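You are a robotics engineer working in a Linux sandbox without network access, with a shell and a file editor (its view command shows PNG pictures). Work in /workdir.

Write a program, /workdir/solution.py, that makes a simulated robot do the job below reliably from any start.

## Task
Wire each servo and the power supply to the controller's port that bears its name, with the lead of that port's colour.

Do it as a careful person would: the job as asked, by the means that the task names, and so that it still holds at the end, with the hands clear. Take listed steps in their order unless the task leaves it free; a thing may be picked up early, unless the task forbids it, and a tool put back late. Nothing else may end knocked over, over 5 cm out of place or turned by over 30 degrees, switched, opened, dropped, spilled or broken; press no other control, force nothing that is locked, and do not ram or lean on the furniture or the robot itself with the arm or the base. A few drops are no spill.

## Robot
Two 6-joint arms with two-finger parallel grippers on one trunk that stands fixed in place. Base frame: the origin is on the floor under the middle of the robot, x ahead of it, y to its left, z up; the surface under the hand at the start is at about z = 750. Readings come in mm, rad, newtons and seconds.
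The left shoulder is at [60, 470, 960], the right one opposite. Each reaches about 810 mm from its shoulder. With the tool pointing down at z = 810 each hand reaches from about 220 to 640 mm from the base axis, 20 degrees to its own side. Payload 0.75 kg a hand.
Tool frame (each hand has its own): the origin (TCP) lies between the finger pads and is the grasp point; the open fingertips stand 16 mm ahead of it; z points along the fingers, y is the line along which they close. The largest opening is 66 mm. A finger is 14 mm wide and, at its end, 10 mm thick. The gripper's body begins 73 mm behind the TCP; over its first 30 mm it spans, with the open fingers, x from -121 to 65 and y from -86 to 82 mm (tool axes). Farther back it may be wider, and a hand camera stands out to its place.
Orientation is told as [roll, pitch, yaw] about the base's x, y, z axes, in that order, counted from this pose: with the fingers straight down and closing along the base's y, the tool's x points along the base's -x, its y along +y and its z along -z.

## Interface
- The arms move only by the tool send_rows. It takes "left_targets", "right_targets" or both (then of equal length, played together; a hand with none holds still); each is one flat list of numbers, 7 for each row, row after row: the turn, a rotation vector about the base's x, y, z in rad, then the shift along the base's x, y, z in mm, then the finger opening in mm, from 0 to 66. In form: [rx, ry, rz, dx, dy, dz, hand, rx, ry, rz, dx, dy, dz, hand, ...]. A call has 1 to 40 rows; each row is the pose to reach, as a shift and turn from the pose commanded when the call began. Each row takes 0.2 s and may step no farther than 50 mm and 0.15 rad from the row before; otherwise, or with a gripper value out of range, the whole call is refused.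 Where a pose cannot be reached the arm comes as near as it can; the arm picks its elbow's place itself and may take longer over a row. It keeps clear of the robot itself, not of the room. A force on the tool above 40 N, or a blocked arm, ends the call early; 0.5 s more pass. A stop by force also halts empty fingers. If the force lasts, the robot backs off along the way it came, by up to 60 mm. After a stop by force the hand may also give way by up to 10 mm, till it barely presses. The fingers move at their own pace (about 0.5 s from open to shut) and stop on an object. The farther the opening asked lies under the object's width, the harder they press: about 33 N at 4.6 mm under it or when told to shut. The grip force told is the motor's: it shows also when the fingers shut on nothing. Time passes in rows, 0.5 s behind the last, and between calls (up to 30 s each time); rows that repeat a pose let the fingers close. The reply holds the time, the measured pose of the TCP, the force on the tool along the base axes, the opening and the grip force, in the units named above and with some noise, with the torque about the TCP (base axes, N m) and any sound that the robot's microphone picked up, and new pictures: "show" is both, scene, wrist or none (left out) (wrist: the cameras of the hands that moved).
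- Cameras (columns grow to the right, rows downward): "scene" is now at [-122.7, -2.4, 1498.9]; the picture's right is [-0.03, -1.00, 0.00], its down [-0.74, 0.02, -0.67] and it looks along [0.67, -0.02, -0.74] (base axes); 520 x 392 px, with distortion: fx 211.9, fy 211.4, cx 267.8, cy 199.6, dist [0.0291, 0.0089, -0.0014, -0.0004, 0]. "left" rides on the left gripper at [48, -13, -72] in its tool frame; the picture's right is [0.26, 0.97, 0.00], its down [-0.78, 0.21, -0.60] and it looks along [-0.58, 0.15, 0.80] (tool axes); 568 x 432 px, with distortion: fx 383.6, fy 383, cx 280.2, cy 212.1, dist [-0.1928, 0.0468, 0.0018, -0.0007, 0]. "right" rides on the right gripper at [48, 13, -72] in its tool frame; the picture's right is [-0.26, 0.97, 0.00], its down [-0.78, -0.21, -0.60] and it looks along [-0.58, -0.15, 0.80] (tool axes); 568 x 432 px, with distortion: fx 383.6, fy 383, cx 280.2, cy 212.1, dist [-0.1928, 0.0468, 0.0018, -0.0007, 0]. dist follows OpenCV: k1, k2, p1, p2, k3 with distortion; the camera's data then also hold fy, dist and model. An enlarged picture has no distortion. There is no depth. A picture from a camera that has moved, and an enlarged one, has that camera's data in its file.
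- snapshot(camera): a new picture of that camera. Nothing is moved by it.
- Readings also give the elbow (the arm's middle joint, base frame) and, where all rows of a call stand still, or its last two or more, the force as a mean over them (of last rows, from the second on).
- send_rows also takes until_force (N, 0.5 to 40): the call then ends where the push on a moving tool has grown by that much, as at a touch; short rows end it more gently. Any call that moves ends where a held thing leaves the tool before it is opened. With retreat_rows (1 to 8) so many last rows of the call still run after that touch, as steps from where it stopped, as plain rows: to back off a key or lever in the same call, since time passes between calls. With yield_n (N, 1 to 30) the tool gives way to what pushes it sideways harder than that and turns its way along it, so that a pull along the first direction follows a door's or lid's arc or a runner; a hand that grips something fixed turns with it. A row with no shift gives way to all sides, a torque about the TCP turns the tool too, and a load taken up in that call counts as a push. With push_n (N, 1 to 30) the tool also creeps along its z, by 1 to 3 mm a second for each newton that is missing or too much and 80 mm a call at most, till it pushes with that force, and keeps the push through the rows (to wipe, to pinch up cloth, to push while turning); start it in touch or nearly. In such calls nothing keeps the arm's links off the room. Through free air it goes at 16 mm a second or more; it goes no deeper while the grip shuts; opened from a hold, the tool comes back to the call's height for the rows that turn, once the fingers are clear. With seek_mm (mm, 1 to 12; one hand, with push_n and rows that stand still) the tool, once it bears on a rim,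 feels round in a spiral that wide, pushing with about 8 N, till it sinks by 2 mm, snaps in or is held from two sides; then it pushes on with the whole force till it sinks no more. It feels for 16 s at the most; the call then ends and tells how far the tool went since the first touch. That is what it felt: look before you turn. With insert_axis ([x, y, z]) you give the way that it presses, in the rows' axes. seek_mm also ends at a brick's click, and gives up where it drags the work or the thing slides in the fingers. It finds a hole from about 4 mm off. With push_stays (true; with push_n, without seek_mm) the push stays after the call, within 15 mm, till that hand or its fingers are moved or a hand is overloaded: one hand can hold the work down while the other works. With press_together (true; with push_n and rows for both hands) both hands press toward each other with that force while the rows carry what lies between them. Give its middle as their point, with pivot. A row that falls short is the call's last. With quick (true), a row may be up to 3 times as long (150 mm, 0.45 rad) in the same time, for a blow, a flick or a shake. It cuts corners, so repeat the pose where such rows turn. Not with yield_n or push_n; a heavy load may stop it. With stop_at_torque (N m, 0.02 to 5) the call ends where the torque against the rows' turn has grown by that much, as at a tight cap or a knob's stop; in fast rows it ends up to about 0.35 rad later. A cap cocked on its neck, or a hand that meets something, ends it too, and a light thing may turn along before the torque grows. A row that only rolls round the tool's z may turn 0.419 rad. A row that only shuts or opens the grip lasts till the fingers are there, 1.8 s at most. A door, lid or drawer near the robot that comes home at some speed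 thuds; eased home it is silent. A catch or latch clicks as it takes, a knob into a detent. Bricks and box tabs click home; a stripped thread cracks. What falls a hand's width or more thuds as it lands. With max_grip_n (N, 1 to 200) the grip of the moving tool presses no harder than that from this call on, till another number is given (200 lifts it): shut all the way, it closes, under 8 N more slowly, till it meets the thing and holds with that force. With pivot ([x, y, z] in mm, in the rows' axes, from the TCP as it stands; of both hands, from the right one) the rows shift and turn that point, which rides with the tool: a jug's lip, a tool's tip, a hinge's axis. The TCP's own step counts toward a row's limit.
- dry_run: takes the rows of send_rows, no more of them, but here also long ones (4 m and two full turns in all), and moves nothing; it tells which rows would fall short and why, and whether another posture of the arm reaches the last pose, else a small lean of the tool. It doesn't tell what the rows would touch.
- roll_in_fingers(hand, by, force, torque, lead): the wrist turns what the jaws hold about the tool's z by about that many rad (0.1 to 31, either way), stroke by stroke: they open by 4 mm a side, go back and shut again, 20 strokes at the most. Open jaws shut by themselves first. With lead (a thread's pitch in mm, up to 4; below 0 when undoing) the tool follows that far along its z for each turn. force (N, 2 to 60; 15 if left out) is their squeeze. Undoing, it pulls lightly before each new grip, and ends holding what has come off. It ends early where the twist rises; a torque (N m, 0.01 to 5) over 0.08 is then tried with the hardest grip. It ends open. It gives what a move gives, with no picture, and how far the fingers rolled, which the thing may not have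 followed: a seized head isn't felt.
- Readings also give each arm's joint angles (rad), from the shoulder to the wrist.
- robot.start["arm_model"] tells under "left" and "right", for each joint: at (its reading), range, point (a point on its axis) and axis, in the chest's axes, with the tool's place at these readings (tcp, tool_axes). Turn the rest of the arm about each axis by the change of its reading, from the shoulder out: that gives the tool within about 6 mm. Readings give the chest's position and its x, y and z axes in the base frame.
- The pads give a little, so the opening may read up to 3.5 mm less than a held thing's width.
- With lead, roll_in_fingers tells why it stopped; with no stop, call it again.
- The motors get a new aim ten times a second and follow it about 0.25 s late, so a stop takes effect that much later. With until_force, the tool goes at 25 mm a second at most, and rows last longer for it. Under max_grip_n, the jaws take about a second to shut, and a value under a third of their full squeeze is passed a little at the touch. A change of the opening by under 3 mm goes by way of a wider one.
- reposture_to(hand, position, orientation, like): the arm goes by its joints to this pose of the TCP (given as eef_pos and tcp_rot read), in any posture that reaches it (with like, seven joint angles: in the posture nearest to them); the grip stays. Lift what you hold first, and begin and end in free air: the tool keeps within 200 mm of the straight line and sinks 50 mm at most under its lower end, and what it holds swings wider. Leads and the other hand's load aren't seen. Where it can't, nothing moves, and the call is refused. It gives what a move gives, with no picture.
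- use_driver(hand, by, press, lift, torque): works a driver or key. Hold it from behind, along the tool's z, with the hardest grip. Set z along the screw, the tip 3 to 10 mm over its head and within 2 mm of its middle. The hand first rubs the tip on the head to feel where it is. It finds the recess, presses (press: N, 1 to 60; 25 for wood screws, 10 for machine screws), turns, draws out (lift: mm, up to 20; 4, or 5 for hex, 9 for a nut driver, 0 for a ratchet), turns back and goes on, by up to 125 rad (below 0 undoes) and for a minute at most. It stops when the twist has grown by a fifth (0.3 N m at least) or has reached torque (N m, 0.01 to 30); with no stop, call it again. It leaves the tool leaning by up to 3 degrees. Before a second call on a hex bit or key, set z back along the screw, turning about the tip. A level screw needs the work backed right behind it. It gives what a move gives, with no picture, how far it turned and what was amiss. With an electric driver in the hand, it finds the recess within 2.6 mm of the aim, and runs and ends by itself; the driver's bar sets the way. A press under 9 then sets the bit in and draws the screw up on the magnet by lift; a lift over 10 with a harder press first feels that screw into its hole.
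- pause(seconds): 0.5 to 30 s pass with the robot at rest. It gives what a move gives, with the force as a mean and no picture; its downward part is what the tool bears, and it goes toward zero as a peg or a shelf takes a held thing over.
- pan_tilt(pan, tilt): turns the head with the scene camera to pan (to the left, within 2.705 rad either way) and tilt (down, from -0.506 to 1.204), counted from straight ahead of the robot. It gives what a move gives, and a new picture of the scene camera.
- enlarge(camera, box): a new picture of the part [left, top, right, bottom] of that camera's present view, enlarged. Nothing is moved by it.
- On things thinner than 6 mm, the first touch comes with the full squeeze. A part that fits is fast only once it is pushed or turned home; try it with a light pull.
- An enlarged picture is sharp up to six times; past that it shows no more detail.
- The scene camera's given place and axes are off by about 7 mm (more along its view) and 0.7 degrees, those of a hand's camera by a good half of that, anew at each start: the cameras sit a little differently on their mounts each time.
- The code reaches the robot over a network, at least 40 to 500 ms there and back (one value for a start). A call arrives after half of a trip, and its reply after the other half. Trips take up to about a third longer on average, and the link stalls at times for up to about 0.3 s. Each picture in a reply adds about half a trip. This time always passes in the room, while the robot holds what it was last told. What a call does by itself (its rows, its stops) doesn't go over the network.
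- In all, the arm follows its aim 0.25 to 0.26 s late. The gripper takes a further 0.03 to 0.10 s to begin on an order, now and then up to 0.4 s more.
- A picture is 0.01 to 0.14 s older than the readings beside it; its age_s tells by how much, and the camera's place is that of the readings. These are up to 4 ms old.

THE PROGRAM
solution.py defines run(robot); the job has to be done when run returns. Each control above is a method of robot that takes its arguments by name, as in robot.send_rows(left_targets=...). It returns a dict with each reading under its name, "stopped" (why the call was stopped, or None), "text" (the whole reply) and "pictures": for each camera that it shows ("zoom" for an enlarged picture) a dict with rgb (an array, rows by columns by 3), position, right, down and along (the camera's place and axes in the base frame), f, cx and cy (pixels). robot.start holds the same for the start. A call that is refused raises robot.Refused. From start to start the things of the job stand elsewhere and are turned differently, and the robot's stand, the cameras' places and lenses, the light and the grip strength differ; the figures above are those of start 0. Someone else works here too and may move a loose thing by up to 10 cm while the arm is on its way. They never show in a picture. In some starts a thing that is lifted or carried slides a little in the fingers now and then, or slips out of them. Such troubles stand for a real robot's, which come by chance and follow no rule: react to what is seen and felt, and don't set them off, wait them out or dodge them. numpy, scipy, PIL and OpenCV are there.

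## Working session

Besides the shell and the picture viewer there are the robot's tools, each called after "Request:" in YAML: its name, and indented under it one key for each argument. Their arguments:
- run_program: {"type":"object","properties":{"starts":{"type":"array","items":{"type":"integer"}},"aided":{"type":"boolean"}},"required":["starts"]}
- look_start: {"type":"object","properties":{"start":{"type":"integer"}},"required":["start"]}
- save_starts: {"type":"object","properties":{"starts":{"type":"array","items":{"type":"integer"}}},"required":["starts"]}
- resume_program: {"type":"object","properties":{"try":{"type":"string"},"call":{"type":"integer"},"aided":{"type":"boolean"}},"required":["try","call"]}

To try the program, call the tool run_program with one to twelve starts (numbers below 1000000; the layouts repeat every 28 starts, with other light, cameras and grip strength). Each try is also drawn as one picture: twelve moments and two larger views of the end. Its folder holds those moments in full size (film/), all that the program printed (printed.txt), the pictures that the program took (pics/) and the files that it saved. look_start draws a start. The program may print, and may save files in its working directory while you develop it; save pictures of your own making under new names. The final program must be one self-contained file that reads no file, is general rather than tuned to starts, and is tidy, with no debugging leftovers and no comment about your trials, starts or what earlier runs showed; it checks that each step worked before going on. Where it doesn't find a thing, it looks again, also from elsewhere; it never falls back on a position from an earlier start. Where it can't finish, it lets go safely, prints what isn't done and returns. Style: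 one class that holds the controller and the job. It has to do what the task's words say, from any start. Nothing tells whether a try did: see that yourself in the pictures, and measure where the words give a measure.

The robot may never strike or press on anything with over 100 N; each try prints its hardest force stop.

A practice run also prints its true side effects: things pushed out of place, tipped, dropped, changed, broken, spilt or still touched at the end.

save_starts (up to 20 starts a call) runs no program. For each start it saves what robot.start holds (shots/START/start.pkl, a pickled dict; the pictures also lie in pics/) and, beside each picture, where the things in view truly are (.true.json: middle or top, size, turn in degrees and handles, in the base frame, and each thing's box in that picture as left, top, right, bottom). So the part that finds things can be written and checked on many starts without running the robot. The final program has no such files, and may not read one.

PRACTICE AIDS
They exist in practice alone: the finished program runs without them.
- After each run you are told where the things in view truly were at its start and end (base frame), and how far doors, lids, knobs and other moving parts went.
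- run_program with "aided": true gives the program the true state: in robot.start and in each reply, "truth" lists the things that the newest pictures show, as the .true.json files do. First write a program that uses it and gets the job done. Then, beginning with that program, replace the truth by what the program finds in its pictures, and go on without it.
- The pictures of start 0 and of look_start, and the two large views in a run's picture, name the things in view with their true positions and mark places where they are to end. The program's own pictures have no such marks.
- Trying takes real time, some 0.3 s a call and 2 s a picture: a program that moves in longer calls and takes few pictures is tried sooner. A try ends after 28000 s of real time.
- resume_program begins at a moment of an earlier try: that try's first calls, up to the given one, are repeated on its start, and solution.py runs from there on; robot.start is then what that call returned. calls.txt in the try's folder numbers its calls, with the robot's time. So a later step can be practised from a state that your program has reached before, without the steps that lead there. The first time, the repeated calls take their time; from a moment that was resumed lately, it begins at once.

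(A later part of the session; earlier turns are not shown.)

```bash
cd /workdir; ls; ls dev tools; wc -l dev/*.py solution.py; cat tools/build.py
```

```text
dev
dev_v1
dev_v2
dev_v3
dev_v4
dev_v5
pics
runs
shots
solution.py
start0
tools
view
dev:
__pycache__
base.py
devlog.py
p1_geometry.py
p2_scene.py
p3_arm.py
p4_job.py

tools:
__pycache__
ba.py
ba2.py
build.py
common.py
dbg.py
firsts.py
geo.py
lay.py
montage.py
moves.py
order28.py
part.py
plan28.py
pushes.py
replay.py
seq.py
sum.py
t1.py
t10.py
t11.py
t12.py
t13.py
t14.py
t15.py
t16.py
t17.py
t18.py
t19.py
t2.py
t20.py
t21.py
t22.py
t23.py
t24.py
t25.py
t26.py
t27.py
t28.py
t29.py
t3.py
t4.py
t5.py
t6.py
t7.py
t8.py
t9.py
    32 dev/base.py
    42 dev/devlog.py
   395 dev/p1_geometry.py
   214 dev/p2_scene.py
   219 dev/p3_arm.py
   771 dev/p4_job.py
  1596 solution.py
  3269 total
"""build.py [final]: concatenates dev/p*.py into solution.py; 'final' strips the lines marked '# dev'."""
import glob,sys,re
final=len(sys.argv)>1
out=[]
for f in sorted(glob.glob('/workdir/dev/p[0-9]*.py')):
    for line in open(f).read().splitlines():
        if line.endswith('# dev') and (final or re.match(r'from (p\d|devlog)',line)): continue
        out.append(line)
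s='\n'.join(out)+'\n'
s=re.sub(r'\n{4,}','\n\n\n',s)
if not final: s=s.replace('\nHANDS =',"\nimport sys; sys.path.insert(0,'/workdir/dev')\nfrom devlog import log, show, show_cloud, Recorder, notes, K, angles\nHANDS =",1)
open('/workdir/solution.py','w').write(s); compile(s,'s','exec'); print(len(s.splitlines()),'lines')
```

```bash
cd /workdir; cat dev/p1_geometry.py dev/p2_scene.py
```

```text
"""Wire the servos and the power supply to the controller's ports of the same names.

All lengths are in mm and all poses are 4 x 4 matrices. The work is done in the rail's frame: its
origin is on the table under the middle of the controller's front, x points into the sockets, y to
the left and z up. A plug's frame is in the middle of its body, with x toward its nose.
"""
from functools import cache
from itertools import combinations, groupby, permutations, product
from types import SimpleNamespace as Record

import cv2
import numpy as np
from scipy.linalg import block_diag
from scipy.ndimage import gaussian_filter1d, maximum_filter1d
from scipy.spatial import ConvexHull, KDTree
from scipy.spatial.transform import Rotation

HANDS = {"left": 1, "right": -1}
HUES = {"red": 358.0, "yellow": 47.0, "green": 135.0, "blue": 222.0}
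X, Y, Z = np.eye(3)
TOOL_DOWN = np.diag([-1.0, 1.0, -1.0])
TABLE_Z = 750.0

# The parts.
PORT_PITCH = 42.0
PORT_LABEL, DEVICE_LABEL, LABEL_HEIGHT = 39.25, 46.25, 15.35
SOCKET_Z, LABEL_Z, TOP_Z, HORN_Z = 46.2, 70.4, 84.3, 98.0
TOP_LABEL_X, PLATE_X, PLATE_Z, HORN_X, RAIL_DEPTH = 10.7, -7.0, 9.0, 18.0, 75.0
SLOT_RIM, ROUND_RIM, ROUND_HOLE = (5.43, 3.32), 3.55, 3.2
BODY, BODY_ROUNDING = np.array([15.0, 8.0, 6.5]), 2.3
NOSE, SLEEVE, CABLE_LENGTH, CABLE_THICKNESS, DROOP_LENGTH = 8.5, 10.0, 425.0, 4.5, 165.0
SEATED_X = -14.6
LEAD_LENGTH = CABLE_LENGTH + 2 * (BODY[0] + SLEEVE)
ROLLS = (0, 90, 30, -30, 60, -60)

# The arm, and the hand in the tool's frame.
ARM_LENGTH, WRIST_LENGTH = 606.0, 199.8
CAMERA_MOUNT = np.array([48.2, -12.7, -72.6])
TIP_Z, TIP_HALF_WIDTH = 16.0, 4.84

# The work space.
TABLE_XS, TABLE_YS = np.arange(-320.0, 70), np.arange(-500.0, 960)
TABLE_FRONT, TABLE_RIGHT = -215.0, -385.0
LANES, BERTH_Y, PAY_OUT = (-95.0, -145.0, -55.0), 905.0, 370.0
CARRY_Z, TOW_Z, SAFE_Z, HOIST_Z, HOVER = 78.0, 100.0, 145.0, 405.0, 58.0
RESTS = {"left": (260, 800, TABLE_Z + 260), "right": (300, -460, TABLE_Z + 260)}
BASE_FRONT, BASE_TOP = 170.0, 840.0
PLUG_PITCHES, MOVE_PITCHES, MOST_LEAN = (13, 18, 23, 28, 33), (-12, 0, 11, 22, 33), np.radians(48)
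TOUCH_FORCE, MOST_ROWS, MOST_STEPS = 8.0, 40, 40


def unit(v):
    return v / np.linalg.norm(v, axis=-1, keepdims=True)


def turn(vector):
    return Rotation.from_rotvec(vector).as_matrix()


def pose(rotation=None, position=(0, 0, 0)):
    result = np.eye(4)
    result[:3, :3] = np.eye(3) if rotation is None else rotation
    result[:3, 3] = position
    return result


def inverse(frame):
    return pose(frame[:3, :3].T, -frame[:3, :3].T @ frame[:3, 3])


def carry(frame, points):
    """Points given in a frame, or in each of a stack of frames, as seen from outside it."""
    origin = frame[:3, 3] if frame.ndim == 2 else frame[:, None, :3, 3]
    return np.asarray(points) @ frame[..., :3, :3].swapaxes(-1, -2) + origin


def shifted(frame, shift):
    return pose(frame[:3, :3], frame[:3, 3] + shift)


def nudged(frame, twist):
    """A frame turned about its origin by twist[:3] and shifted by twist[3:], in outer axes."""
    return pose(turn(twist[:3]) @ frame[:3, :3], frame[:3, 3] + twist[3:])


def twist_between(start, end):
    rotation = Rotation.from_matrix(end[:3, :3] @ start[:3, :3].T).as_rotvec()
    return np.r_[rotation, end[:3, 3] - start[:3, 3]]


def heading(frame):
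    return np.arctan2(frame[1, 0], frame[0, 0])


def roll_of(frame):
    return np.arctan2(frame[2, 1], frame[2, 2])


def rolled(frame, angle):
    return frame @ pose(turn(angle * X))


def spread(degrees, millimetres):
    """Standard deviations of a twist."""
    return np.r_[np.radians(np.broadcast_to(degrees, 3)), np.broadcast_to(millimetres, 3)]


def easing(count):
    """A column of shares of a move that comes to rest very gently, as the joints then stop in the same place."""
    time = np.arange(1, count + 1)[:, None] / count
    return 1 - (1 - time) ** 3 * (1 + 3 * time)


def path_through(poses):
    """Poses at most 25 mm and 5 degrees apart on the straight ways from each of these to the next."""
    path = []
    for start, end in zip(poses, poses[1:]):
        twist = twist_between(start, end)
        count = int(max(np.linalg.norm(twist[:3]) / np.radians(5), np.linalg.norm(twist[3:]) / 25)) + 1
        path += [nudged(start, twist * (k + 1) / count) for k in range(count)]
    return path


def box_corners(low, high):
    return np.array(list(product(*zip(low, high))), float)


def hidden(eye, points, solids):
    """Which points lie behind one of the convex solids, each given by its corners."""
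    result = np.zeros(len(points), bool)
    for corners in solids:
        planes = ConvexHull(corners).equations
        outside = planes[:, :3] @ eye + planes[:, 3]
        rate = (points - eye) @ planes[:, :3].T
        crossing = -outside / np.where(np.abs(rate) < 1e-9, 1e-9, rate)
        enter = np.where(rate < 0, crossing, 0).max(1)
        leave = np.where(rate >= 0, crossing, 1).min(1)
        result |= enter < leave
    return result


def finger_solids(opening, margin=0.0):
    """The corners of both fingers in the tool's frame."""
    corners = []
    for z, front, back, inner, outer in ((TIP_Z, -TIP_HALF_WIDTH, TIP_HALF_WIDTH, 0, 2.6),
                                         (-42, -26, 26, 5.5, 30), (-58, -32, 26, 7, 31)):
        corners += product((front - margin, back + margin),
                           (opening / 2 + inner - margin, opening / 2 + outer + margin), [z + margin])
    return [np.array(corners) * [1, side, 1] for side in (1, -1)]


@cache
def hand_points(opening):
    """Points on the outline of the fingers, their slide and the camera, in the tool's frame."""
    solids = finger_solids(opening) + [box_corners((-34, -86, -103), (30, 86, -73)),
                                       box_corners((33, -28, -90), (66, 28, -60)),
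                                       box_corners((-124, -25, -150), (-70, 25, -100))]
    share = np.linspace(0, 1, 9)[:, None, None, None]
    return np.unique(np.concatenate([(s[:, None] * share + s[None] * (1 - share)).reshape(-1, 3)
                                     for s in solids]).round(1), axis=0)


# Pictures. A view holds a white-balanced picture, its lens and the camera's pose.

def make_view(picture):
    rgb = picture["rgb"].astype(np.float32)
    sample = rgb[::3, ::3].reshape(-1, 3)
    sample = sample[(sample.max(1) < 250) & (sample.min(1) > 35) & (sample.min(1) > 0.55 * sample.max(1))]
    if len(sample) > 50:
        rgb = np.minimum(rgb / np.median(sample / sample.mean(1, keepdims=True), axis=0), 255)
        rgb[picture["rgb"].min(2) > 235] = 255
    axes = Rotation.from_matrix(np.array([picture["right"], picture["down"], picture["along"]]).T)
    return Record(rgb=rgb.astype(np.float32), pose=pose(axes.as_matrix(), picture["position"]),
                  focal=np.array([picture["f"], picture.get("fy", picture["f"])]),
                  centre=np.array([picture["cx"], picture["cy"]]),
                  dist=np.array(picture.get("dist", np.zeros(5)), float))


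def seen_from(view, camera):
    return Record(**{**vars(view), "pose": camera})


def project(view, points):
    """Pixels of points; those behind the camera or far to its side come out as -1000."""
    x, y, depth = np.tensordot(view.pose[:3, :3], np.asarray(points) - view.pose[:3, 3], (0, -1))
    x, y = x / np.maximum(depth, 1e-3), y / np.maximum(depth, 1e-3)
    r2 = x * x + y * y
    if view.dist.any():
        k1, k2, p1, p2, k3 = view.dist
        radial = 1 + r2 * (k1 + r2 * (k2 + r2 * k3))
        x, y = x * radial + 2 * p1 * x * y + p2 * (r2 + 2 * x * x), y * radial + p1 * (r2 + 2 * y * y) + 2 * p2 * x * y
    return np.stack([np.where(r2 < 3, bent * focal + centre, -1000.0)
                     for bent, focal, centre in zip((x, y), view.focal, view.centre)], -1)


def in_picture(view, pixels, border=0):
    size = np.array(view.rgb.shape[1::-1]) - 1
    return ((pixels >= border) & (pixels <= size - border)).all(-1)


def sample(image, pixels, smooth=cv2.INTER_LINEAR):
    """Values of an image at a two-dimensional array of pixels."""
    return cv2.remap(image, pixels.astype(np.float32), None, smooth, borderMode=cv2.BORDER_REPLICATE)


def mosaic(views, points):
    """The colours at a grid of points, each from the view that has it most in its middle."""
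    result = np.zeros(points.shape, np.float32)
    best = np.full(points.shape[:2], 1.0)
    for view in views:
        pixels = project(view, points)
        off_middle = np.abs(pixels / (np.array(view.rgb.shape[1::-1]) - 1) * 2 - 1).max(-1)
        better = off_middle < best
        result[better], best[better] = sample(view.rgb, pixels, cv2.INTER_CUBIC)[better], off_middle[better]
    return np.clip(result, 0, 255)


def grid(first, second, axes=(X, Y), origin=(0, 0, 0)):
    return np.asarray(origin) + first[:, None, None] * axes[0] + second[None, :, None] * axes[1]


def colour_masks(rgb):
    hue, saturation, value = cv2.split(cv2.cvtColor(rgb, cv2.COLOR_RGB2HSV))
    vivid = (saturation > 0.33) & (saturation * value > 32)
    return {name: vivid & (np.abs((hue - middle + 180) % 360 - 180) < (23 if middle % 358 < 90 else 35))
            for name, middle in HUES.items()}


def tint(colour):
    """Weights of the three channels that respond to a colour and not to grey."""
    rgb = cv2.cvtColor(np.float32([[[HUES[colour], 1, 1]]]), cv2.COLOR_HSV2RGB)[0, 0]
    return unit(rgb - rgb.mean())


GREY = np.ones(3) / np.sqrt(3)


# Outlines. A row holds a point of an edge, its direction, the way to its brighter side, the
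# weights of the channels in which it is brighter, and 1 if it is a thin bright line instead.

def edge(start, end, inward, weights, spacing=2.0, line=0):
    start, end = np.asarray(start, float), np.asarray(end, float)
    count = max(3, int(np.linalg.norm(end - start) / spacing))
    points = start + np.linspace(0.1, 0.9, count)[:, None] * (end - start)
    return np.c_[points, np.tile(np.r_[unit(end - start), inward, weights, line], (count, 1))]


def rectangle(middle, half_u, half_v, weights, spacing=2.0, line=0):
    return np.vstack([edge(middle + u - v, middle + u + v, -unit(u), weights, spacing, line)
                      for u, v in ((half_u, half_v), (-half_u, half_v), (half_v, half_u), (-half_v, half_u))])


def socket_outline(socket):
    middle = np.array([0, socket.y, SOCKET_Z])
    if not socket.round:
        return rectangle(middle, SLOT_RIM[0] * Y, SLOT_RIM[1] * Z, GREY, 0.8, not socket.pale)
    angles = np.linspace(0, 2 * np.pi, 28, endpoint=False)[:, None]
    outward = np.cos(angles) * Y + np.sin(angles) * Z
    radius = ROUND_HOLE if socket.pale else ROUND_RIM
    return np.c_[middle + radius * outward, np.cross(X, outward), outward,
                 np.tile(np.r_[GREY, not socket.pale], (len(angles), 1))]


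def label_outline(socket, with_top=True):
    half_width = (PORT_LABEL if socket.port else DEVICE_LABEL) / 2 * Y
    weights = tint(socket.colour) if socket.port else GREY
    front = rectangle(np.array([0, socket.y, LABEL_Z]), half_width, LABEL_HEIGHT / 2 * Z, weights)
    top = rectangle(np.array([TOP_LABEL_X, socket.y, TOP_Z]), half_width, LABEL_HEIGHT / 2 * X, weights)
    return np.vstack([front, top]) if with_top else front


def finger_outline(opening):
    rows = []
    for side in (1, -1):
        mirror, gap = np.array([1, side, 1]), opening / 2 * Y
        for start, end, inward, spacing in (
                ((TIP_HALF_WIDTH, 0.08, TIP_Z), (-TIP_HALF_WIDTH, 0.08, TIP_Z), Y, 0.8),
                ((-TIP_HALF_WIDTH, 0.08, TIP_Z), (-17.68, 3.65, -20), Y, 2.5),
                ((TIP_HALF_WIDTH, 2.55, TIP_Z), (10.42, 13.22, -10), unit(-X - 0.3 * Y), 2.0)):
            rows.append(edge((start + gap) * mirror, (end + gap) * mirror, inward * mirror, -GREY, spacing))
    return np.vstack(rows)


def plug_outline(eye, colour):
    """The contour of a plug's body as seen from a point of its own frame."""
    core, rows = BODY - BODY_ROUNDING, []
    for along, (a, b) in enumerate(((1, 2), (0, 2), (0, 1))):
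        for sign_a, sign_b in product((1, -1), repeat=2):
            if (sign_a * eye[a] > BODY[a]) != (sign_b * eye[b] > BODY[b]):
                middle, half = np.zeros(3), np.eye(3)[along] * core[along]
                middle[[a, b]] = sign_a * core[a], sign_b * core[b]
                outward = unit(np.cross(half, middle - eye))
                outward *= np.sign(outward @ middle)
                middle += BODY_ROUNDING * outward
                rows.append(edge(middle - half, middle + half, -outward, tint(colour), 1.0))
    rows = np.vstack(rows)
    sleeve = box_corners((-BODY[0] - SLEEVE - 20, -4.5, -4.5), (-BODY[0], 4.5, 4.5))
    return rows[~hidden(eye, rows[:, :3], [sleeve])]


def contrast(view, outline, frames, width):
    """How well an outline, at each of the frames, parts the bright from the dark."""
    points = outline[:, :3] + np.array([width, -width])[:, None, None] * outline[:, 6:9]
    pixels = project(view, carry(frames, points[:, None]))
    steps = ((sample(view.rgb, pixels[0]) - sample(view.rgb, pixels[1])) * outline[:, 9:12]).sum(-1)
    return (np.clip(steps, -45, 45) * in_picture(view, pixels).all(0)).mean(1)


def search(view, outline, frame, sigma, width, seed=0):
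    """The pose near a frame at which an outline fits best, by sampling ever more narrowly."""
    outline = outline[outline[:, 12] == 0]
    outline = outline[::1 + len(outline) // 250]
    random, mean, covariance = np.random.default_rng(seed), np.zeros(6), np.eye(6)
    pivot = carry(frame, outline[:, :3].mean(0))
    for shrink in np.linspace(1, 0.4, 9):
        draws = random.multivariate_normal(mean, covariance, 1200)
        frames = np.tile(np.eye(4), (len(draws), 1, 1))
        turns = turn(draws[:, :3] * sigma[:3])
        frames[:, :3, :3] = turns @ frame[:3, :3]
        frames[:, :3, 3] = turns @ (frame[:3, 3] - pivot) + pivot + draws[:, 3:] * sigma[3:]
        scores = contrast(view, outline, frames, width * shrink) - 0.08 * (draws ** 2).sum(1)
        order = np.argsort(-scores)[:30]
        mean, covariance = draws[order].mean(0), 1.3 * np.cov(draws[order].T) + 1e-3 * np.eye(6)
    return frames[order[0]]


def measure_edges(view, outline, frame, reach):
    """Where the picture has an outline's edges, looking up to reach mm to either side of them."""
    points = carry(frame, outline[:, :3])
    pixels = project(view, points)
    along = project(view, points + 0.1 * outline[:, 3:6] @ frame[:3, :3].T) - pixels
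    along /= np.linalg.norm(along, axis=1, keepdims=True) + 1e-9
    normal = along[:, ::-1] * [-1, 1]
    scale = 10 * ((project(view, points + 0.1 * outline[:, 6:9] @ frame[:3, :3].T) - pixels) * normal).sum(1)
    normal, scale = normal * np.sign(scale)[:, None], np.abs(scale)
    line = outline[:, 12] > 0
    usable = in_picture(view, pixels, 4) & (scale > np.where(line, 1.0, 0.4))
    if not usable.any():
        return None
    pixel_scale = np.median(scale[usable])
    blur = max(0.7, 0.15 * pixel_scale)
    span = max(2.0, reach * pixel_scale)
< truncated lines 343-347 >
... -50 * gaussian_filter1d(profile, 5, order=2, truncate=7),
                        7.5 * gaussian_filter1d(profile, 3, order=1))
    peaks = (response == maximum_filter1d(response, 5)) & (np.abs(offsets) <= span)
    rows = np.arange(len(outline))
    ranked = peaks * response * np.exp(-(offsets / span) ** 2)
    at = np.clip(ranked.argmax(1), 1, len(offsets) - 2)
    before, peak, after = (response[rows, at + k] for k in (-1, 0, 1))
    offset = offsets[at] + blur / 6 * (before - after) / np.minimum(before - 2 * peak + after, -1e-6)
    found = usable & peaks[rows, at] & (peak > 9)
    return Record(points=outline[found, :3], pixels=(pixels + offset[:, None] * normal)[found],
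                  normal=normal[found], scale=pixel_scale, usable=usable.sum())


def fit(views, outline_of, frame, sigma, reach, guess=None):
    """Refine a thing's pose on its edges; outline_of(view, pose) gives those that can be seen.

    The pose is expected within sigma of the frame. The result holds the pose, the information
    that the pictures give on it, and the number and share of the edge points that agree with it.
    """
    prior, current = np.diag(sigma ** -2.0), frame if guess is None else guess
    result = Record(pose=current, information=np.zeros((6, 6)), count=0, share=0.0)
    probes = np.diag(spread(0.01, 0.01))
    for reach in reach * np.array([1, 0.8, 0.55, 0.35, 0.25, 0.25]):
        seen = [(view, outline_of(view, current)) for view in views]
        seen = [(view, measure_edges(view, outline, current, max(reach, 0.6))) for view, outline in seen if len(outline)]
        seen = [(view, edges) for view, edges in seen if edges and len(edges.points)]
        if not seen:
            return result

        def misses(trial):
            return np.concatenate([((project(view, carry(trial, edges.points)) - edges.pixels) * edges.normal).sum(1)
                                   for view, edges in seen])

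        scale = np.concatenate([np.full(len(edges.points), edges.scale) for _, edges in seen])
        noise = np.maximum(0.5, 0.15 * scale)
        tolerance = np.maximum(noise, 0.3 * reach * scale)
        miss = misses(current)
        slopes = np.array([(misses(nudged(current, probe)) - miss) / probe.sum() for probe in probes]).T
        offset, step = twist_between(frame, current), np.zeros(6)
        for _ in range(8):
            agreement = 1 / (1 + ((miss + slopes @ step) / tolerance) ** 2) ** 2
            weights = agreement / (2 * noise) ** 2
            information = slopes.T @ (slopes * weights[:, None])
            step = -np.linalg.solve(information + prior, slopes.T @ (weights * miss) + prior @ offset)
        current = nudged(current, step)
        count = int((np.abs(miss + slopes @ step) < 2 * noise).sum())
        result = Record(pose=current, information=information, count=count,
                        share=count / sum(edges.usable for _, edges in seen))
    return result
from p1_geometry import *  # dev
from devlog import log, show  # dev


# Finding the parts in pictures.

def find_controller(views):
    """The rail's pose in the base frame and the controller's ports, by their two rows of coloured labels."""
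    step, best = 1.5, (0.35, None, None)
    xs, ys = np.arange(280, 740, step), np.arange(-450, 450, step)
    places = (np.arange(len(HUES)) - 1.5) * PORT_PITCH
    for yaw in np.radians(np.arange(-24, 25, 4)):
        table = pose(turn(yaw * Z), TABLE_Z * Z)
        rows = [colour_masks(mosaic(views, carry(table, grid(xs, ys, origin=origin))))
                for origin in ((TOP_LABEL_X, 0, TOP_Z), (0, 0, LABEL_Z))]
        cover = {colour: cv2.blur(sum(np.float32(row[colour]) for row in rows) / 2, (27, 9)) for colour in HUES}
        for order in permutations(HUES):
            score = sum(np.roll(cover[colour], -round(y / step), 1) for colour, y in zip(order, places)) / len(HUES)
            i, j = np.unravel_index(score.argmax(), score.shape)
            if score[i, j] > best[0]:
                best = score[i, j], table @ pose(None, (xs[i], ys[j], 0)), order
    if best[1] is None:
        return None, []
    return best[1], [Record(y=y, colour=colour, port=True, round=False, pale=False, taken=False, short=None)
                     for colour, y in zip(best[2], places)]


def find_devices(views, ports):
    """For each port the socket of the device that bears its name, by matching the lettering of the labels."""
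    step = 0.4
    ys, origin = np.arange(-480, 480, step), np.array([TOP_LABEL_X, 0, TOP_Z])
    band = mosaic(views, grid(np.arange(-12, 12, step), ys, origin=origin)).mean(-1)
    across, along = np.arange(-6.6, 6.7, step), np.arange(-22, 22.1, step)
    ys = ys[len(along) // 2:len(ys) - len(along) // 2]
    matches = []
    for port in ports:
        likeness = []
        for tall, wide in product((1.0, 1.08, 1.16), (1.12, 1.18)):
            label = mosaic(views, grid(across / tall, along / wide, origin=origin + port.y * Y))
            paper = np.median(label[[1, 2, -3, -2]].reshape(-1, 3), axis=0)
            ink = np.linalg.norm(label - paper, axis=-1).astype(np.float32)
            likeness.append(cv2.matchTemplate(-band, ink, cv2.TM_CCOEFF_NORMED).max(0))
        matches.append(np.max(likeness, 0) * (np.abs(ys) > 2.6 * PORT_PITCH))
    matches, devices = np.array(matches), []
    for _ in ports:
        name, at = np.unravel_index(matches.argmax(), matches.shape)
        if matches[name, at] < 0.55:
            return []
        face = mosaic(views, grid(np.arange(-18.0, 18), np.arange(22.0, 56), (Y, Z), ys[at] * Y))
        devices.append(Record(y=ys[at], colour=ports[name].colour, port=False, round=False, pale=False,
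                              taken=False, short=None, shade=np.median(face)))
        matches[name], matches[:, np.abs(ys - ys[at]) < DEVICE_LABEL] = 0, 0
    supply = max(devices, key=lambda device: device.shade)
    supply.pale = True
    for socket in devices + ports:
        socket.round = socket.colour == supply.colour
    return devices


def rail_outline(sockets, solids=(), origin=(0, 0, 0)):
    """A function for fit that gives the edges of sockets and labels that the solids leave in sight."""
    def outline_of(view, frame):
        eye = carry(inverse(frame), view.pose[:3, 3]) + origin
        rows = [label_outline(socket, eye[2] - TOP_Z > 0.29 * (TOP_LABEL_X - eye[0])) for socket in sockets]
        rows = np.vstack(rows + [socket_outline(socket) for socket in sockets if not socket.taken])
        rows[:, :3] -= origin
        points = carry(frame, rows[:, :3])
        return rows[in_picture(view, project(view, points)) & ~hidden(view.pose[:3, 3], points, solids)]
    return outline_of


def body_outline(colour, solids=()):
    """A function for fit that gives a plug's contour, less what is behind the solids."""
    def outline_of(view, frame):
        rows = plug_outline(carry(inverse(frame), view.pose[:3, 3]), colour)
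        return rows[~hidden(view.pose[:3, 3], carry(frame, rows[:, :3]), solids)]
    return outline_of


def best_view(views, point):
    return min(views, key=lambda view: np.abs(project(view, point) / view.rgb.shape[1::-1] - 0.5).max())


def socket_pose(socket, short=0.0):
    """The pose of a plug that is so far short of being home."""
    return pose(None, (SEATED_X - short, socket.y, SOCKET_Z))


def track(view, outline_of, frame, sigma, reach, tries=1):
    """Search for a thing near a frame and fit its pose, afresh till it fits well or the tries are used up."""
    outline, fits = outline_of(view, frame), []
    while len(fits) < tries and not any(found.share > 0.85 for found in fits):
        guess = search(view, outline, frame, sigma, 1.4 * reach, len(fits)) if (outline[:, 12] == 0).sum() > 20 else frame
        fits.append(fit([view], outline_of, frame, sigma, reach, guess))
    return max(fits, key=lambda found: found.share * found.count)


def track_plug(view, colour, frame, sigma, rolls, solids=()):
    """Fit a plug near a frame, rolling it by each of these degrees until it fits well."""
    best = None
    for roll in np.radians(rolls):
        found = track(view, body_outline(colour, solids), rolled(frame, roll), sigma, 1.5)
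        found.share *= found.count > 20
        if best is None or found.share > best.share + 0.05:
            best = found
        if best.share > 0.9:
            break
    return best


def shortfall(view, socket):
    """How far a plug in a socket is short of being home; None for an empty socket."""
    points = carry(socket_pose(socket), grid(np.linspace(-13, 7, 9), np.linspace(-4, 4, 5), origin=BODY[2] * Z))
    if colour_masks(sample(view.rgb, project(view, points)))[socket.colour].mean() < 0.7:
        return None
    found = track_plug(view, socket.colour, socket_pose(socket, 1.0), spread((2, 1.5, 4), (3, 1.5, 0.2)),
                       ROLLS if socket.round else (0,))
    log("  home", socket.colour, socket.y, found.pose[:3, 3] - socket_pose(socket)[:3, 3], found.count, round(found.share, 2))  # dev
    nose = carry(found.pose, BODY[0] * X) - carry(socket_pose(socket), BODY[0] * X)
    return -nose[0] if found.share > 0.5 and abs(nose[1]) < 3 else None


def find_plugs(views, colours, xs, ys):
    """What may be plugs of some colours within a part of the table, the likeliest first; xs and ys step by 1 mm."""
    masks, plugs = colour_masks(mosaic(views, grid(xs, ys, origin=BODY[2] * Z))), []
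    for colour in colours:
        mask = np.float32(masks[colour])
        density = cv2.GaussianBlur(mask, None, 5) * (cv2.blur(mask, (45, 45)) < 0.7)
        for _ in range(12):
            i, j = np.unravel_index(density.argmax(), density.shape)
            if density[i, j] > 0.5:
                middle = np.array([xs[i], ys[j], BODY[2]])
                plugs.append(orient_plug(best_view(views, middle), colour, middle))
                cv2.circle(density, (int(j), int(i)), 26, 0, -1)
    return sorted(plugs, key=lambda plug: -plug.score)


def orient_plug(view, colour, middle):
    """Turn a plug about a place till its body, its dark sleeve and its pale nose match the picture."""
    offsets = np.array([pose(None, offset) for offset in product((-8, -4, 0, 4, 8), (-3, 0, 3), [0])])
    frames = np.concatenate([pose(turn(yaw * Z), middle) @ offsets for yaw in np.radians(np.arange(0, 360, 7.5))])

    def colours(*ranges):
        return sample(view.rgb, project(view, carry(frames, list(product(*ranges)))))

    def coloured(*ranges, covered=0.0):
        return sum(mask.mean(1) * (1 if name == colour else covered) for name, mask in colour_masks(colours(*ranges)).items())

    body = coloured(np.linspace(-13, 13, 7), (-5.5, 0, 5.5), (-4, 5), covered=0.6)
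    beside = coloured(np.linspace(-12, 12, 7), (-15, 15), [0])
    sleeve, nose = (colours(side * np.linspace(19, 23, 5), (-1, 0, 1), [1]).max(-1).mean(1) for side in (-1, 1))
    cable = coloured(np.linspace(-36, -28, 4), (-2, 0, 2), [-1]) - coloured(np.linspace(20, 30, 4), (-2, 0, 2), [0])
    score = 2 * body - beside + 0.5 * cable + np.minimum(0.7, (nose - sleeve) / np.median(view.rgb[::4, ::4].max(-1)))
    return Record(colour=colour, pose=frames[score.argmax()], score=score.max(), view=view)


def find_leads(views):
    """For each colour the points of the table that its lead hides from the head."""
    points = grid(TABLE_XS[::2], TABLE_YS[::2], origin=CABLE_THICKNESS / 2 * Z)
    return {colour: points[mask] for colour, mask in colour_masks(mosaic(views, points)).items()}


def find_crossings(views):
    """For two leads that cross, the upper and the lower one where they do so farthest left, and how often they
    take turns on top. The upper lead fills a gap in the lower one."""
    masks, crossings = colour_masks(mosaic(views, grid(TABLE_XS[TABLE_XS < 10], TABLE_YS, origin=CABLE_THICKNESS * Z))), []
    for lower, mask in masks.items():
        _, labels, sizes, _ = cv2.connectedComponentsWithStats(np.uint8(mask))
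        pieces = [np.argwhere(labels == k) for k in np.flatnonzero(sizes[:, cv2.CC_STAT_AREA] > 40)[1:]]
        for first, second in combinations(pieces, 2):
            gaps, nearest = KDTree(first).query(second)
            bridge = np.linspace(first[nearest[gaps.argmin()]], second[gaps.argmin()], 20).round().astype(int)
            share, upper = max((masks[upper][tuple(bridge.T)].mean(), upper) for upper in masks if upper != lower)
            if gaps.min() < 100 and share > 0.12:
                crossings.append((bridge[10, 1], upper, lower))
    pairs = [(upper, lower) for _, upper, lower in sorted(crossings, reverse=True)]
    turns = ([pair for pair, _ in groupby(pair for pair in pairs if set(pair) == set(both))] for both in pairs)
    return {sequence[0]: len(sequence) for sequence in turns}


def raise_lead(eye, flat, colour, sockets, second=None):
    """Points on a lead. Their height comes from a second view, or else from how a cable droops from a socket."""
    heights = np.arange(CABLE_THICKNESS / 2, 62, 2.5)
    rays = eye + (flat - eye)[:, None] * ((heights - eye[2]) / (heights[0] - eye[2]))[:, None]
    ends = np.array([(SEATED_X - BODY[0] - SLEEVE, s.y) for s in sockets if s.colour == colour and s.taken]).reshape(-1, 2)
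    share = np.linalg.norm(rays[:, :, None, :2] - ends, axis=-1).min(-1, initial=DROOP_LENGTH) / DROOP_LENGTH
    cost = np.abs(heights - SOCKET_Z * (1 - share ** 2 * (3 - 2 * share))) / 40
    if second and len(flat):
        pixels, mask = project(second, rays), colour_masks(second.rgb)[colour]
        off = sample(cv2.distanceTransform(np.uint8(~mask), cv2.DIST_L2, 3), pixels)
        unseen = ~in_picture(second, pixels) | hidden(second.pose[:3, 3], rays.reshape(-1, 3), second.fingers).reshape(off.shape)
        near = np.exp(-((flat[:, None] - flat) ** 2).sum(-1) / 10 ** 2)
        cost += near @ np.where(unseen, 0.6, np.minimum(off / 12, 1.2)) / near.sum(1, keepdims=True)
    points = rays[np.arange(len(rays)), cost.argmin(1)]
    return points[points[:, 0] < 30]


def cable_pieces(plug, points, count):
    """Poses along the cable that leaves a plug's pose, about 10 mm apart and heading toward the plug."""
    place, bearing, pieces = carry(plug, (-BODY[0] - SLEEVE, 0, 0)), heading(plug) + np.pi, []
    for _ in range(count):
        turns = np.radians(np.arange(-45, 46, 5))
        ways = np.c_[np.cos(bearing + turns), np.sin(bearing + turns)]
        probes = place[:2] + ways[:, None] * np.array([6, 10, 14, 20, 26])[:, None]
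        nearness = np.exp(-((probes[:, :, None] - points[:, :2]) ** 2).sum(-1) / 10).sum(-1) @ (1, 1, 1, 0.4, 0.3)
        best = (nearness * np.cos(turns)).argmax()
        if nearness[best] < 0.3:
            break
        bearing, place = bearing + turns[best], np.r_[probes[best, 1], place[2]]
        near = points[np.linalg.norm(points[:, :2] - place[:2], axis=1) < 4]
        if len(near):
            place = near.mean(0)
            pieces.append(pose(turn((bearing + np.pi) * Z), place))
    return pieces
```

```bash
cd /workdir; cat dev/p3_arm.py; sed -n 340,350p dev/p1_geometry.py; cat dev/devlog.py
```

```text
from p2_scene import *  # dev


# The arms. Their readings are off the true pose by an error that depends on the posture; it is
# learnt, as a Gaussian process, from pictures of the rail.

def arm_lines(shoulder, tool):
    """A point on each joint's axis and the axis itself, for a tool pose reached with the elbow up."""
    wrist = tool[:3, 3] - WRIST_LENGTH * tool[:3, 2]
    span = wrist - shoulder
    across, fold = unit(np.cross(Z, span)), min(1.0, np.linalg.norm(span) / ARM_LENGTH)
    forearm = fold * unit(span) + np.sqrt(1 - fold ** 2) * np.cross(across, unit(span))
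    return (np.array([shoulder, shoulder, wrist - ARM_LENGTH / 2 * forearm, wrist, wrist, wrist]),
            np.array([Z, across, across, forearm, unit(np.cross(forearm, tool[:3, 2])), tool[:3, 2]]))


def stretch(shoulder, tool):
    """Up to 0 while an arm is well bent, 1 where it is nearly straight."""
    return (np.linalg.norm(tool[:3, 3] - WRIST_LENGTH * tool[:3, 2] - shoulder, axis=-1) - 545) / 42


def strain(shoulder, tool):
    """0 for a tool pose that an arm reaches with ease, over 1 for one that it should not try."""
    _, across, _, forearm, hinge, fingers = arm_lines(shoulder, tool)[1]
    bend = np.arccos(forearm @ fingers)
    swing = np.arctan2(-tool[0, 1], tool[1, 1]) - np.arctan2(-across[0], across[1])
    roll = np.arctan2(-hinge @ tool[:3, 0], hinge @ tool[:3, 1])
    roll = swing + (roll - swing + np.pi) % (2 * np.pi) - np.pi
    return max(0.0, stretch(shoulder, tool), (0.65 - bend) / 0.3, (bend - 1.85) / 0.2, (abs(roll) - 2.6) / 0.3,
               (np.arccos(np.clip(hinge @ across, -1, 1)) - 1.7) / 0.4)


def posture_of(shoulder, tool):
    """A posture's place among others, and the tool's twists from likely joint offsets, sag and misplacements."""
    tcp, (points, axes) = tool[:3, 3], arm_lines(shoulder, tool)
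    joints = np.r_[axes.T, np.cross(axes, tcp - points).T] * np.radians(1.5)
    levers = np.cross(axes, tcp - 100 * tool[:3, 2] - points)[:, 2] / [400, 400, 300, 100, 100, 100]
    rail = np.block([[np.eye(3), np.zeros((3, 3))], [np.cross(np.eye(3), tcp).T, np.eye(3)]])
    camera = np.kron(np.eye(2), tool[:3, :3])
    return Record(place=np.r_[tcp / 250, tool[:3, :3].ravel()],
                  causes=np.c_[joints, joints * levers, rail * spread((0.3, 0.3, 0.5), (8, 10, 2)), camera * spread(0.4, 3)])


def kinship(first, second):
    """The covariance of the errors in two lists of postures."""
    apart = np.array([a.place for a in first])[:, None] - np.array([b.place for b in second])
    return (np.vstack([a.causes for a in first]) @ np.vstack([b.causes for b in second]).T
            + np.kron(np.exp(-(apart ** 2).sum(-1)), np.diag(spread(0.3, 1.0) ** 2)))


def expected_error(posture, lessons):
    """The error in a posture and its standard deviation; lessons are postures with a measured error."""
    own = kinship([posture], [posture])
    if not lessons:
        return np.zeros(6), np.sqrt(np.diag(own))
    link = kinship(lessons, [posture])
    gain = np.linalg.solve(kinship(lessons, lessons) + block_diag(*(lesson.noise for lesson in lessons)), link).T
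    return gain @ np.concatenate([lesson.error for lesson in lessons]), np.sqrt(np.diag(own - gain @ link))


# Grips.

def gripping(pitch, lean=0.0, skew=0.0, along=2.0):
    """The tool's pose in a plug's frame. Angles are in degrees; with pitch the fingers point toward the nose."""
    rotation = Rotation.from_euler("ZXY", (skew, lean, -pitch), degrees=True).as_matrix() @ TOOL_DOWN
    return pose(rotation, turn(np.radians(skew) * Z) @ (along, 0, -3.2) - TIP_Z * rotation[:, 2])


@cache
def grips(pitches):
    """Ways to take a plug. A skewed grip turns the plug as it shuts; a high one stays above other cables."""
    result = []
    placings = [(0, along) for along in (1, -3, -7, 6)] + [(skew, 0) for skew in (15, -15, 30, -30)]
    ways = list(product((0, 8, -8), placings)) + [(lean, (0, 1)) for lean in (16, -16)]
    for pitch, (lean, (skew, along)), high in product(pitches, ways, (False, True)):
        angle = np.radians(abs(skew))
        result.append(Record(pose=gripping(pitch, lean, skew, along), settled=gripping(pitch, 0, 0, along),
                             floor=CABLE_THICKNESS + 0.5 if high else 0.8,
                             opening=(2 * BODY[1] + 14 * np.sin(angle)) / np.cos(angle) + 9,
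                             par=(pitch, lean, skew, along, high),  # dev
                             cost=abs(pitch - 18) / 40 + abs(lean) / 14 + (skew / 35) ** 2 + abs(skew) / 100
                             + abs(along - 1) / 15 + 0.8 * high))
    return result


@cache
def pinches():
    """Ways to take a piece of cable."""
    return [Record(pose=shifted(gripping(pitch, 0, skew, 0), -3 * Z), floor=-0.4, opening=18 + abs(skew) / 4,
                   par=(pitch, 0, skew, "pinch"),  # dev
                   cost=abs(pitch) / 40 + (skew / 50) ** 2)
            for pitch, skew in product((0, 15, -15, 30), (0, 25, -25, 50, -50))]


def tool_for(place, grip):
    """The tool's pose for a grip on a thing, raised if need be to keep the hand above the grip's floor."""
    tool = place @ grip.pose
    return shifted(tool, max(0.0, grip.floor - carry(tool, hand_points(round(grip.opening)))[:, 2].min()) * Z)


def on_its_side(plug):
    return abs(plug[2, 1]) > abs(plug[2, 2])


def upright(plug, tilt=1.0):
    """A plug's pose, rolled so that z is its most upward axis, with a share of its tilt if that is marked."""
    level = pose(turn(heading(plug) * Z), plug[:3, 3])
    twist = twist_between(level, rolled(plug, -np.pi / 2 * round(roll_of(plug) / (np.pi / 2))))
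    return nudged(level, tilt * twist) if np.linalg.norm(twist[:3]) > np.radians(7) else level


def squared(plug):
    """A plug's pose in the tool's frame once the fingers have shut on two of its sides."""
    nose = unit(plug[:3, 0] * (1, 0, 1))
    flat = pose(np.c_[nose, Y, np.cross(nose, Y)], plug[:3, 3] * (1, 0, 1))
    return rolled(flat, np.pi / 2 * round(roll_in_fingers(plug) / (np.pi / 2)))


def roll_in_fingers(plug):
    """The roll of a plug, given in the tool's frame, while the fingers shut along a level line."""
    return np.arctan2(-plug[1, 2], plug[1, 1])


def fitting_roll(plug, socket):
    """The roll nearest to that of a held plug with which it goes into a socket."""
    return roll_in_fingers(plug) if socket.round else np.pi * round(roll_in_fingers(plug) / np.pi)


def drawn_back(tool, distance):
    return shifted(tool, -distance * tool[:3, 2])


def obstacles(sockets):
    """The low and high corners of the rail's plate, what stands on it, and the plugs in the sockets."""
    ends = [socket.y for socket in sockets]
    boxes = [((PLATE_X, min(ends) - 65, 0), (RAIL_DEPTH, max(ends) + 65, PLATE_Z))]
    for socket in sockets:
        half = 52 if socket.pale else 29
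        boxes.append(((0, socket.y - half, 0), (RAIL_DEPTH, socket.y + half, TOP_Z)))
        if not (socket.port or socket.pale):
            boxes.append(((HORN_X, socket.y - 16, 0), (RAIL_DEPTH, socket.y + 16, HORN_Z)))
        if socket.taken:
            boxes.append(((-60, socket.y - BODY[1], SOCKET_Z - 8), (0, socket.y + BODY[1], SOCKET_Z + BODY[2])))
    return np.array(boxes).transpose(1, 0, 2)


def clearance(tool, opening, boxes):
    """How far the hand stays from the boxes."""
    points = carry(tool, hand_points(round(opening)))
    points = points[(points[:, 2] < HORN_Z + 10) & (points[:, 0] > -70), None]
    boxes = boxes[:, (boxes[0, :, 1] < tool[1, 3] + 130) & (boxes[1, :, 1] > tool[1, 3] - 130)]
    return np.sqrt(((points - np.clip(points, *boxes)) ** 2).sum(-1).min(initial=100.0))


def crowding(tool, grip, points):
    """How much of the leads is where the fingers come down and shut; raised cable counts for more."""
    x, y, z = carry(inverse(tool), points).T
    behind, slack = np.maximum(TIP_Z - z, 0), 1.5 + points[:, 2] / 6
    met = ((np.abs(x) < TIP_HALF_WIDTH + 0.3 * behind + slack) & (np.abs(y) < grip.opening / 2 + 0.47 * behind + slack)
           & (points[:, 2] + CABLE_THICKNESS / 2 > grip.floor))
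    return (points[met, 2] + 8).sum() / 80


def exposure(spots, points):
    """How badly a plug would lie at each spot: near cables, near the rail or near the table's edges."""
    near = np.exp(-((spots[:, None, :2] - points[:, :2]) ** 2).sum(-1) / 26 ** 2) @ (points[:, 2] + 6) / 300
    return (near + np.interp(spots[:, 0], (-300, TABLE_FRONT + 45, -130, -75, 100), (25, 1, 0, 0, 15))
            + np.maximum(0, TABLE_RIGHT + 95 - spots[:, 1]) / 15)


def brink(x):
    """The risk that a lead slides off the table when its cable reaches forward to x."""
    return np.interp(x - TABLE_FRONT, (-85, 0, 30, 55), (25, 5, 1, 0))


def pulls(plug, piece, points):
    """Ways along the table to draw a plug by a piece of its cable, and the cost of each."""
    bearings = heading(piece) + np.radians(np.arange(90, 271, 15))
    ways = np.concatenate([np.c_[np.cos(bearings), np.sin(bearings), 0 * bearings] * length for length in (35, 55, 80, 110, 150)])
    tail, lengths = (plug[:3, 3] - piece[:3, 3]) * (1, 1, 0), np.linalg.norm(ways, axis=1)
    spots = piece[:3, 3] + ways + unit(tail - ways) * np.linalg.norm(tail)
    raised = points[points[:, 2] > piece[2, 3] + 7, :2] - piece[:2, 3]
    nearest = np.clip(ways[:, :2] @ raised.T / lengths[:, None] ** 2, 0, 1)[..., None] * ways[:, None, :2]
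    in_the_way = (np.linalg.norm(nearest - raised, axis=-1) < 20).sum(1) / 2
    idle = np.maximum(0, 30 - np.linalg.norm(spots - plug[:3, 3], axis=1)) / 8
    return ways, exposure(spots, points) + brink(piece[0, 3] + ways[:, 0]) + in_the_way + lengths / 150 + idle


# Routes: places that a held plug passes between two others.

def turned_to(place, bearing, position):
    return pose(turn((bearing - heading(place)) * Z) @ place[:3, :3], position)


def direct_route(start, end):
    """Back from the rail, then turning on the first third of the way."""
    first = shifted(start, (min(0, -75 - start[0, 3]), 0, end[2, 3] - start[2, 3]))
    last = shifted(end, (start[1, 3] - end[1, 3]) * 2 / 3 * Y)
    return [first, turned_to(first, (heading(first) + heading(last)) / 2, (first[:3, 3] + last[:3, 3]) / 2), last]


def towing_route(start, end, lane):
    """Nose first along the lane in which the lead lay, turning last, so that the lead keeps off its neighbours."""
    way, x = end[1, 3] - start[1, 3], np.clip(lane[0, 3], TABLE_FRONT + 40, -60)
    return [turned_to(start, heading(lane), (x, start[1, 3] + np.sign(way) * gone, TOW_Z))
            for gone in np.linspace(15, abs(way) - 95, int(abs(way) / 60))]


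def hoisting_route(start, end, roll):
    """Toward the left at a height where the lead's other plug trails on its nose, so that it neither swings nor
    catches on other cables, then down. The hand leans back where it is high, to reach there."""
    def place(position, lean, bearing=np.pi / 2):
        return rolled(pose(turn(-np.radians(lean) * Y) @ turn(bearing * Z), position), roll)

    x, y = np.clip(start[0, 3], TABLE_FRONT + 65, -80), start[1, 3]
    places = [place((x, y - 15, SAFE_Z), 10, heading(start) / 3 + np.pi / 3)]
    places += [place((end[0, 3], top, HOIST_Z), 38) for top in np.arange(y - 120, max(y - 100, end[1, 3] - PAY_OUT - 40), 40)]
    return places + [place(end[:3, 3] + (0, -share * PAY_OUT, (HOIST_Z - end[2, 3]) * np.sin(share * np.pi / 2)), 30 * share ** 2)
                     for share in (1, 0.75, 0.5, 0.3, 0.12) if end[1, 3] - share * PAY_OUT > y - 100]
    pixel_scale = np.median(scale[usable])
    blur = max(0.7, 0.15 * pixel_scale)
    span = max(2.0, reach * pixel_scale)
    offsets = np.arange(-span - 4 * blur, span + 4 * blur, blur / 3)
    strip = pixels[:, None] + offsets[None, :, None] * normal[:, None]
    colours = sum(sample(view.rgb, strip + k * blur * along[:, None], cv2.INTER_CUBIC) for k in (-1.5, 0, 1.5))
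    profile = (colours * outline[:, None, 9:12]).sum(-1) / 3
    response = np.where(line[:, None], -50 * gaussian_filter1d(profile, 5, order=2, truncate=7),
                        7.5 * gaussian_filter1d(profile, 3, order=1))
    peaks = (response == maximum_filter1d(response, 5)) & (np.abs(offsets) <= span)
    rows = np.arange(len(outline))
import numpy as np, cv2, pickle, os, time
np.set_printoptions(precision=1,suppress=True,linewidth=200)
S=dict(n=0,calls=0,t0=time.time())
def log(*a):
    a=[round(float(x),2) if isinstance(x,(float,np.floating)) else x for x in a]
    print('[%d]'%S['calls'],*a,file=open('out.txt','a'))
def show(tag,view,pts=None):
    im=(255*(np.clip(view.rgb[...,::-1],0,255)/255)**.8).astype(np.uint8).copy()
    if pts is not None and len(pts):
        from p1_geometry import project
        for u in project(view,pts): cv2.circle(im,(int(u[0]*16),int(u[1]*16)),9,(255,0,255),-1,cv2.LINE_AA,4)
    name='%03d_%d_%s'%(S['calls'],S['n']%10,tag); S['n']+=1
    cv2.putText(im,name,(3,14),0,.5,(0,200,255),2)
    os.makedirs('dbg',exist_ok=True); cv2.imwrite('dbg/'+name+'.jpg',im)
class Recorder:
    """Logs every call, so that a run can be replayed offline."""
    def __init__(s,r):
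        s._r=r; s.start=dict(r.start)
        if 'arm_model' not in s.start or len(s.start.get('pictures',{}))<3:
            s.start={**pickle.load(open('/workdir/shots/0/start.pkl','rb')),**r.pause(seconds=.5)}
            s.start['pictures']={c:r.snapshot(camera=c)['pictures'][c] for c in ('scene','left','right')}
        pass; s.Refused=getattr(r,'Refused',Exception); s._f=open('calls.pkl','wb'); pickle.dump(('start',{},s.start),s._f)
    def __getattr__(s,k):
        def f(**kw):
            r=getattr(s._r,k)(**kw); S['calls']+=1
            pickle.dump((k,kw,r),s._f); s._f.flush(); return r
        return f
def notes(r):
    import re
    return ' | '.join(l for l in r['text'].split('\n') if not re.match(r'(clock|left_|right_|chest|head|left joints|right joints|stops so far)',l)).replace('the commanded pose is now the measured one','')
K=np.array([57.3,57.3,57.3,1,1,1])
def angles(P):
    from scipy.spatial.transform import Rotation
    return np.degrees(Rotation.from_matrix(P[:3,:3]).as_euler('xyz'))

def show_cloud(tag,view,leads):
    from types import SimpleNamespace as R
    from p1_geometry import project
    rgb=view.rgb.copy()
    for P in leads.values():
        for u,z in zip(project(view,P),P[:,2]): cv2.circle(rgb,(int(u[0]),int(u[1])),1,(0,0,0) if z<6 else (255,255,255) if z<20 else (255,0,255),-1)
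    show(tag,R(rgb=rgb))
```

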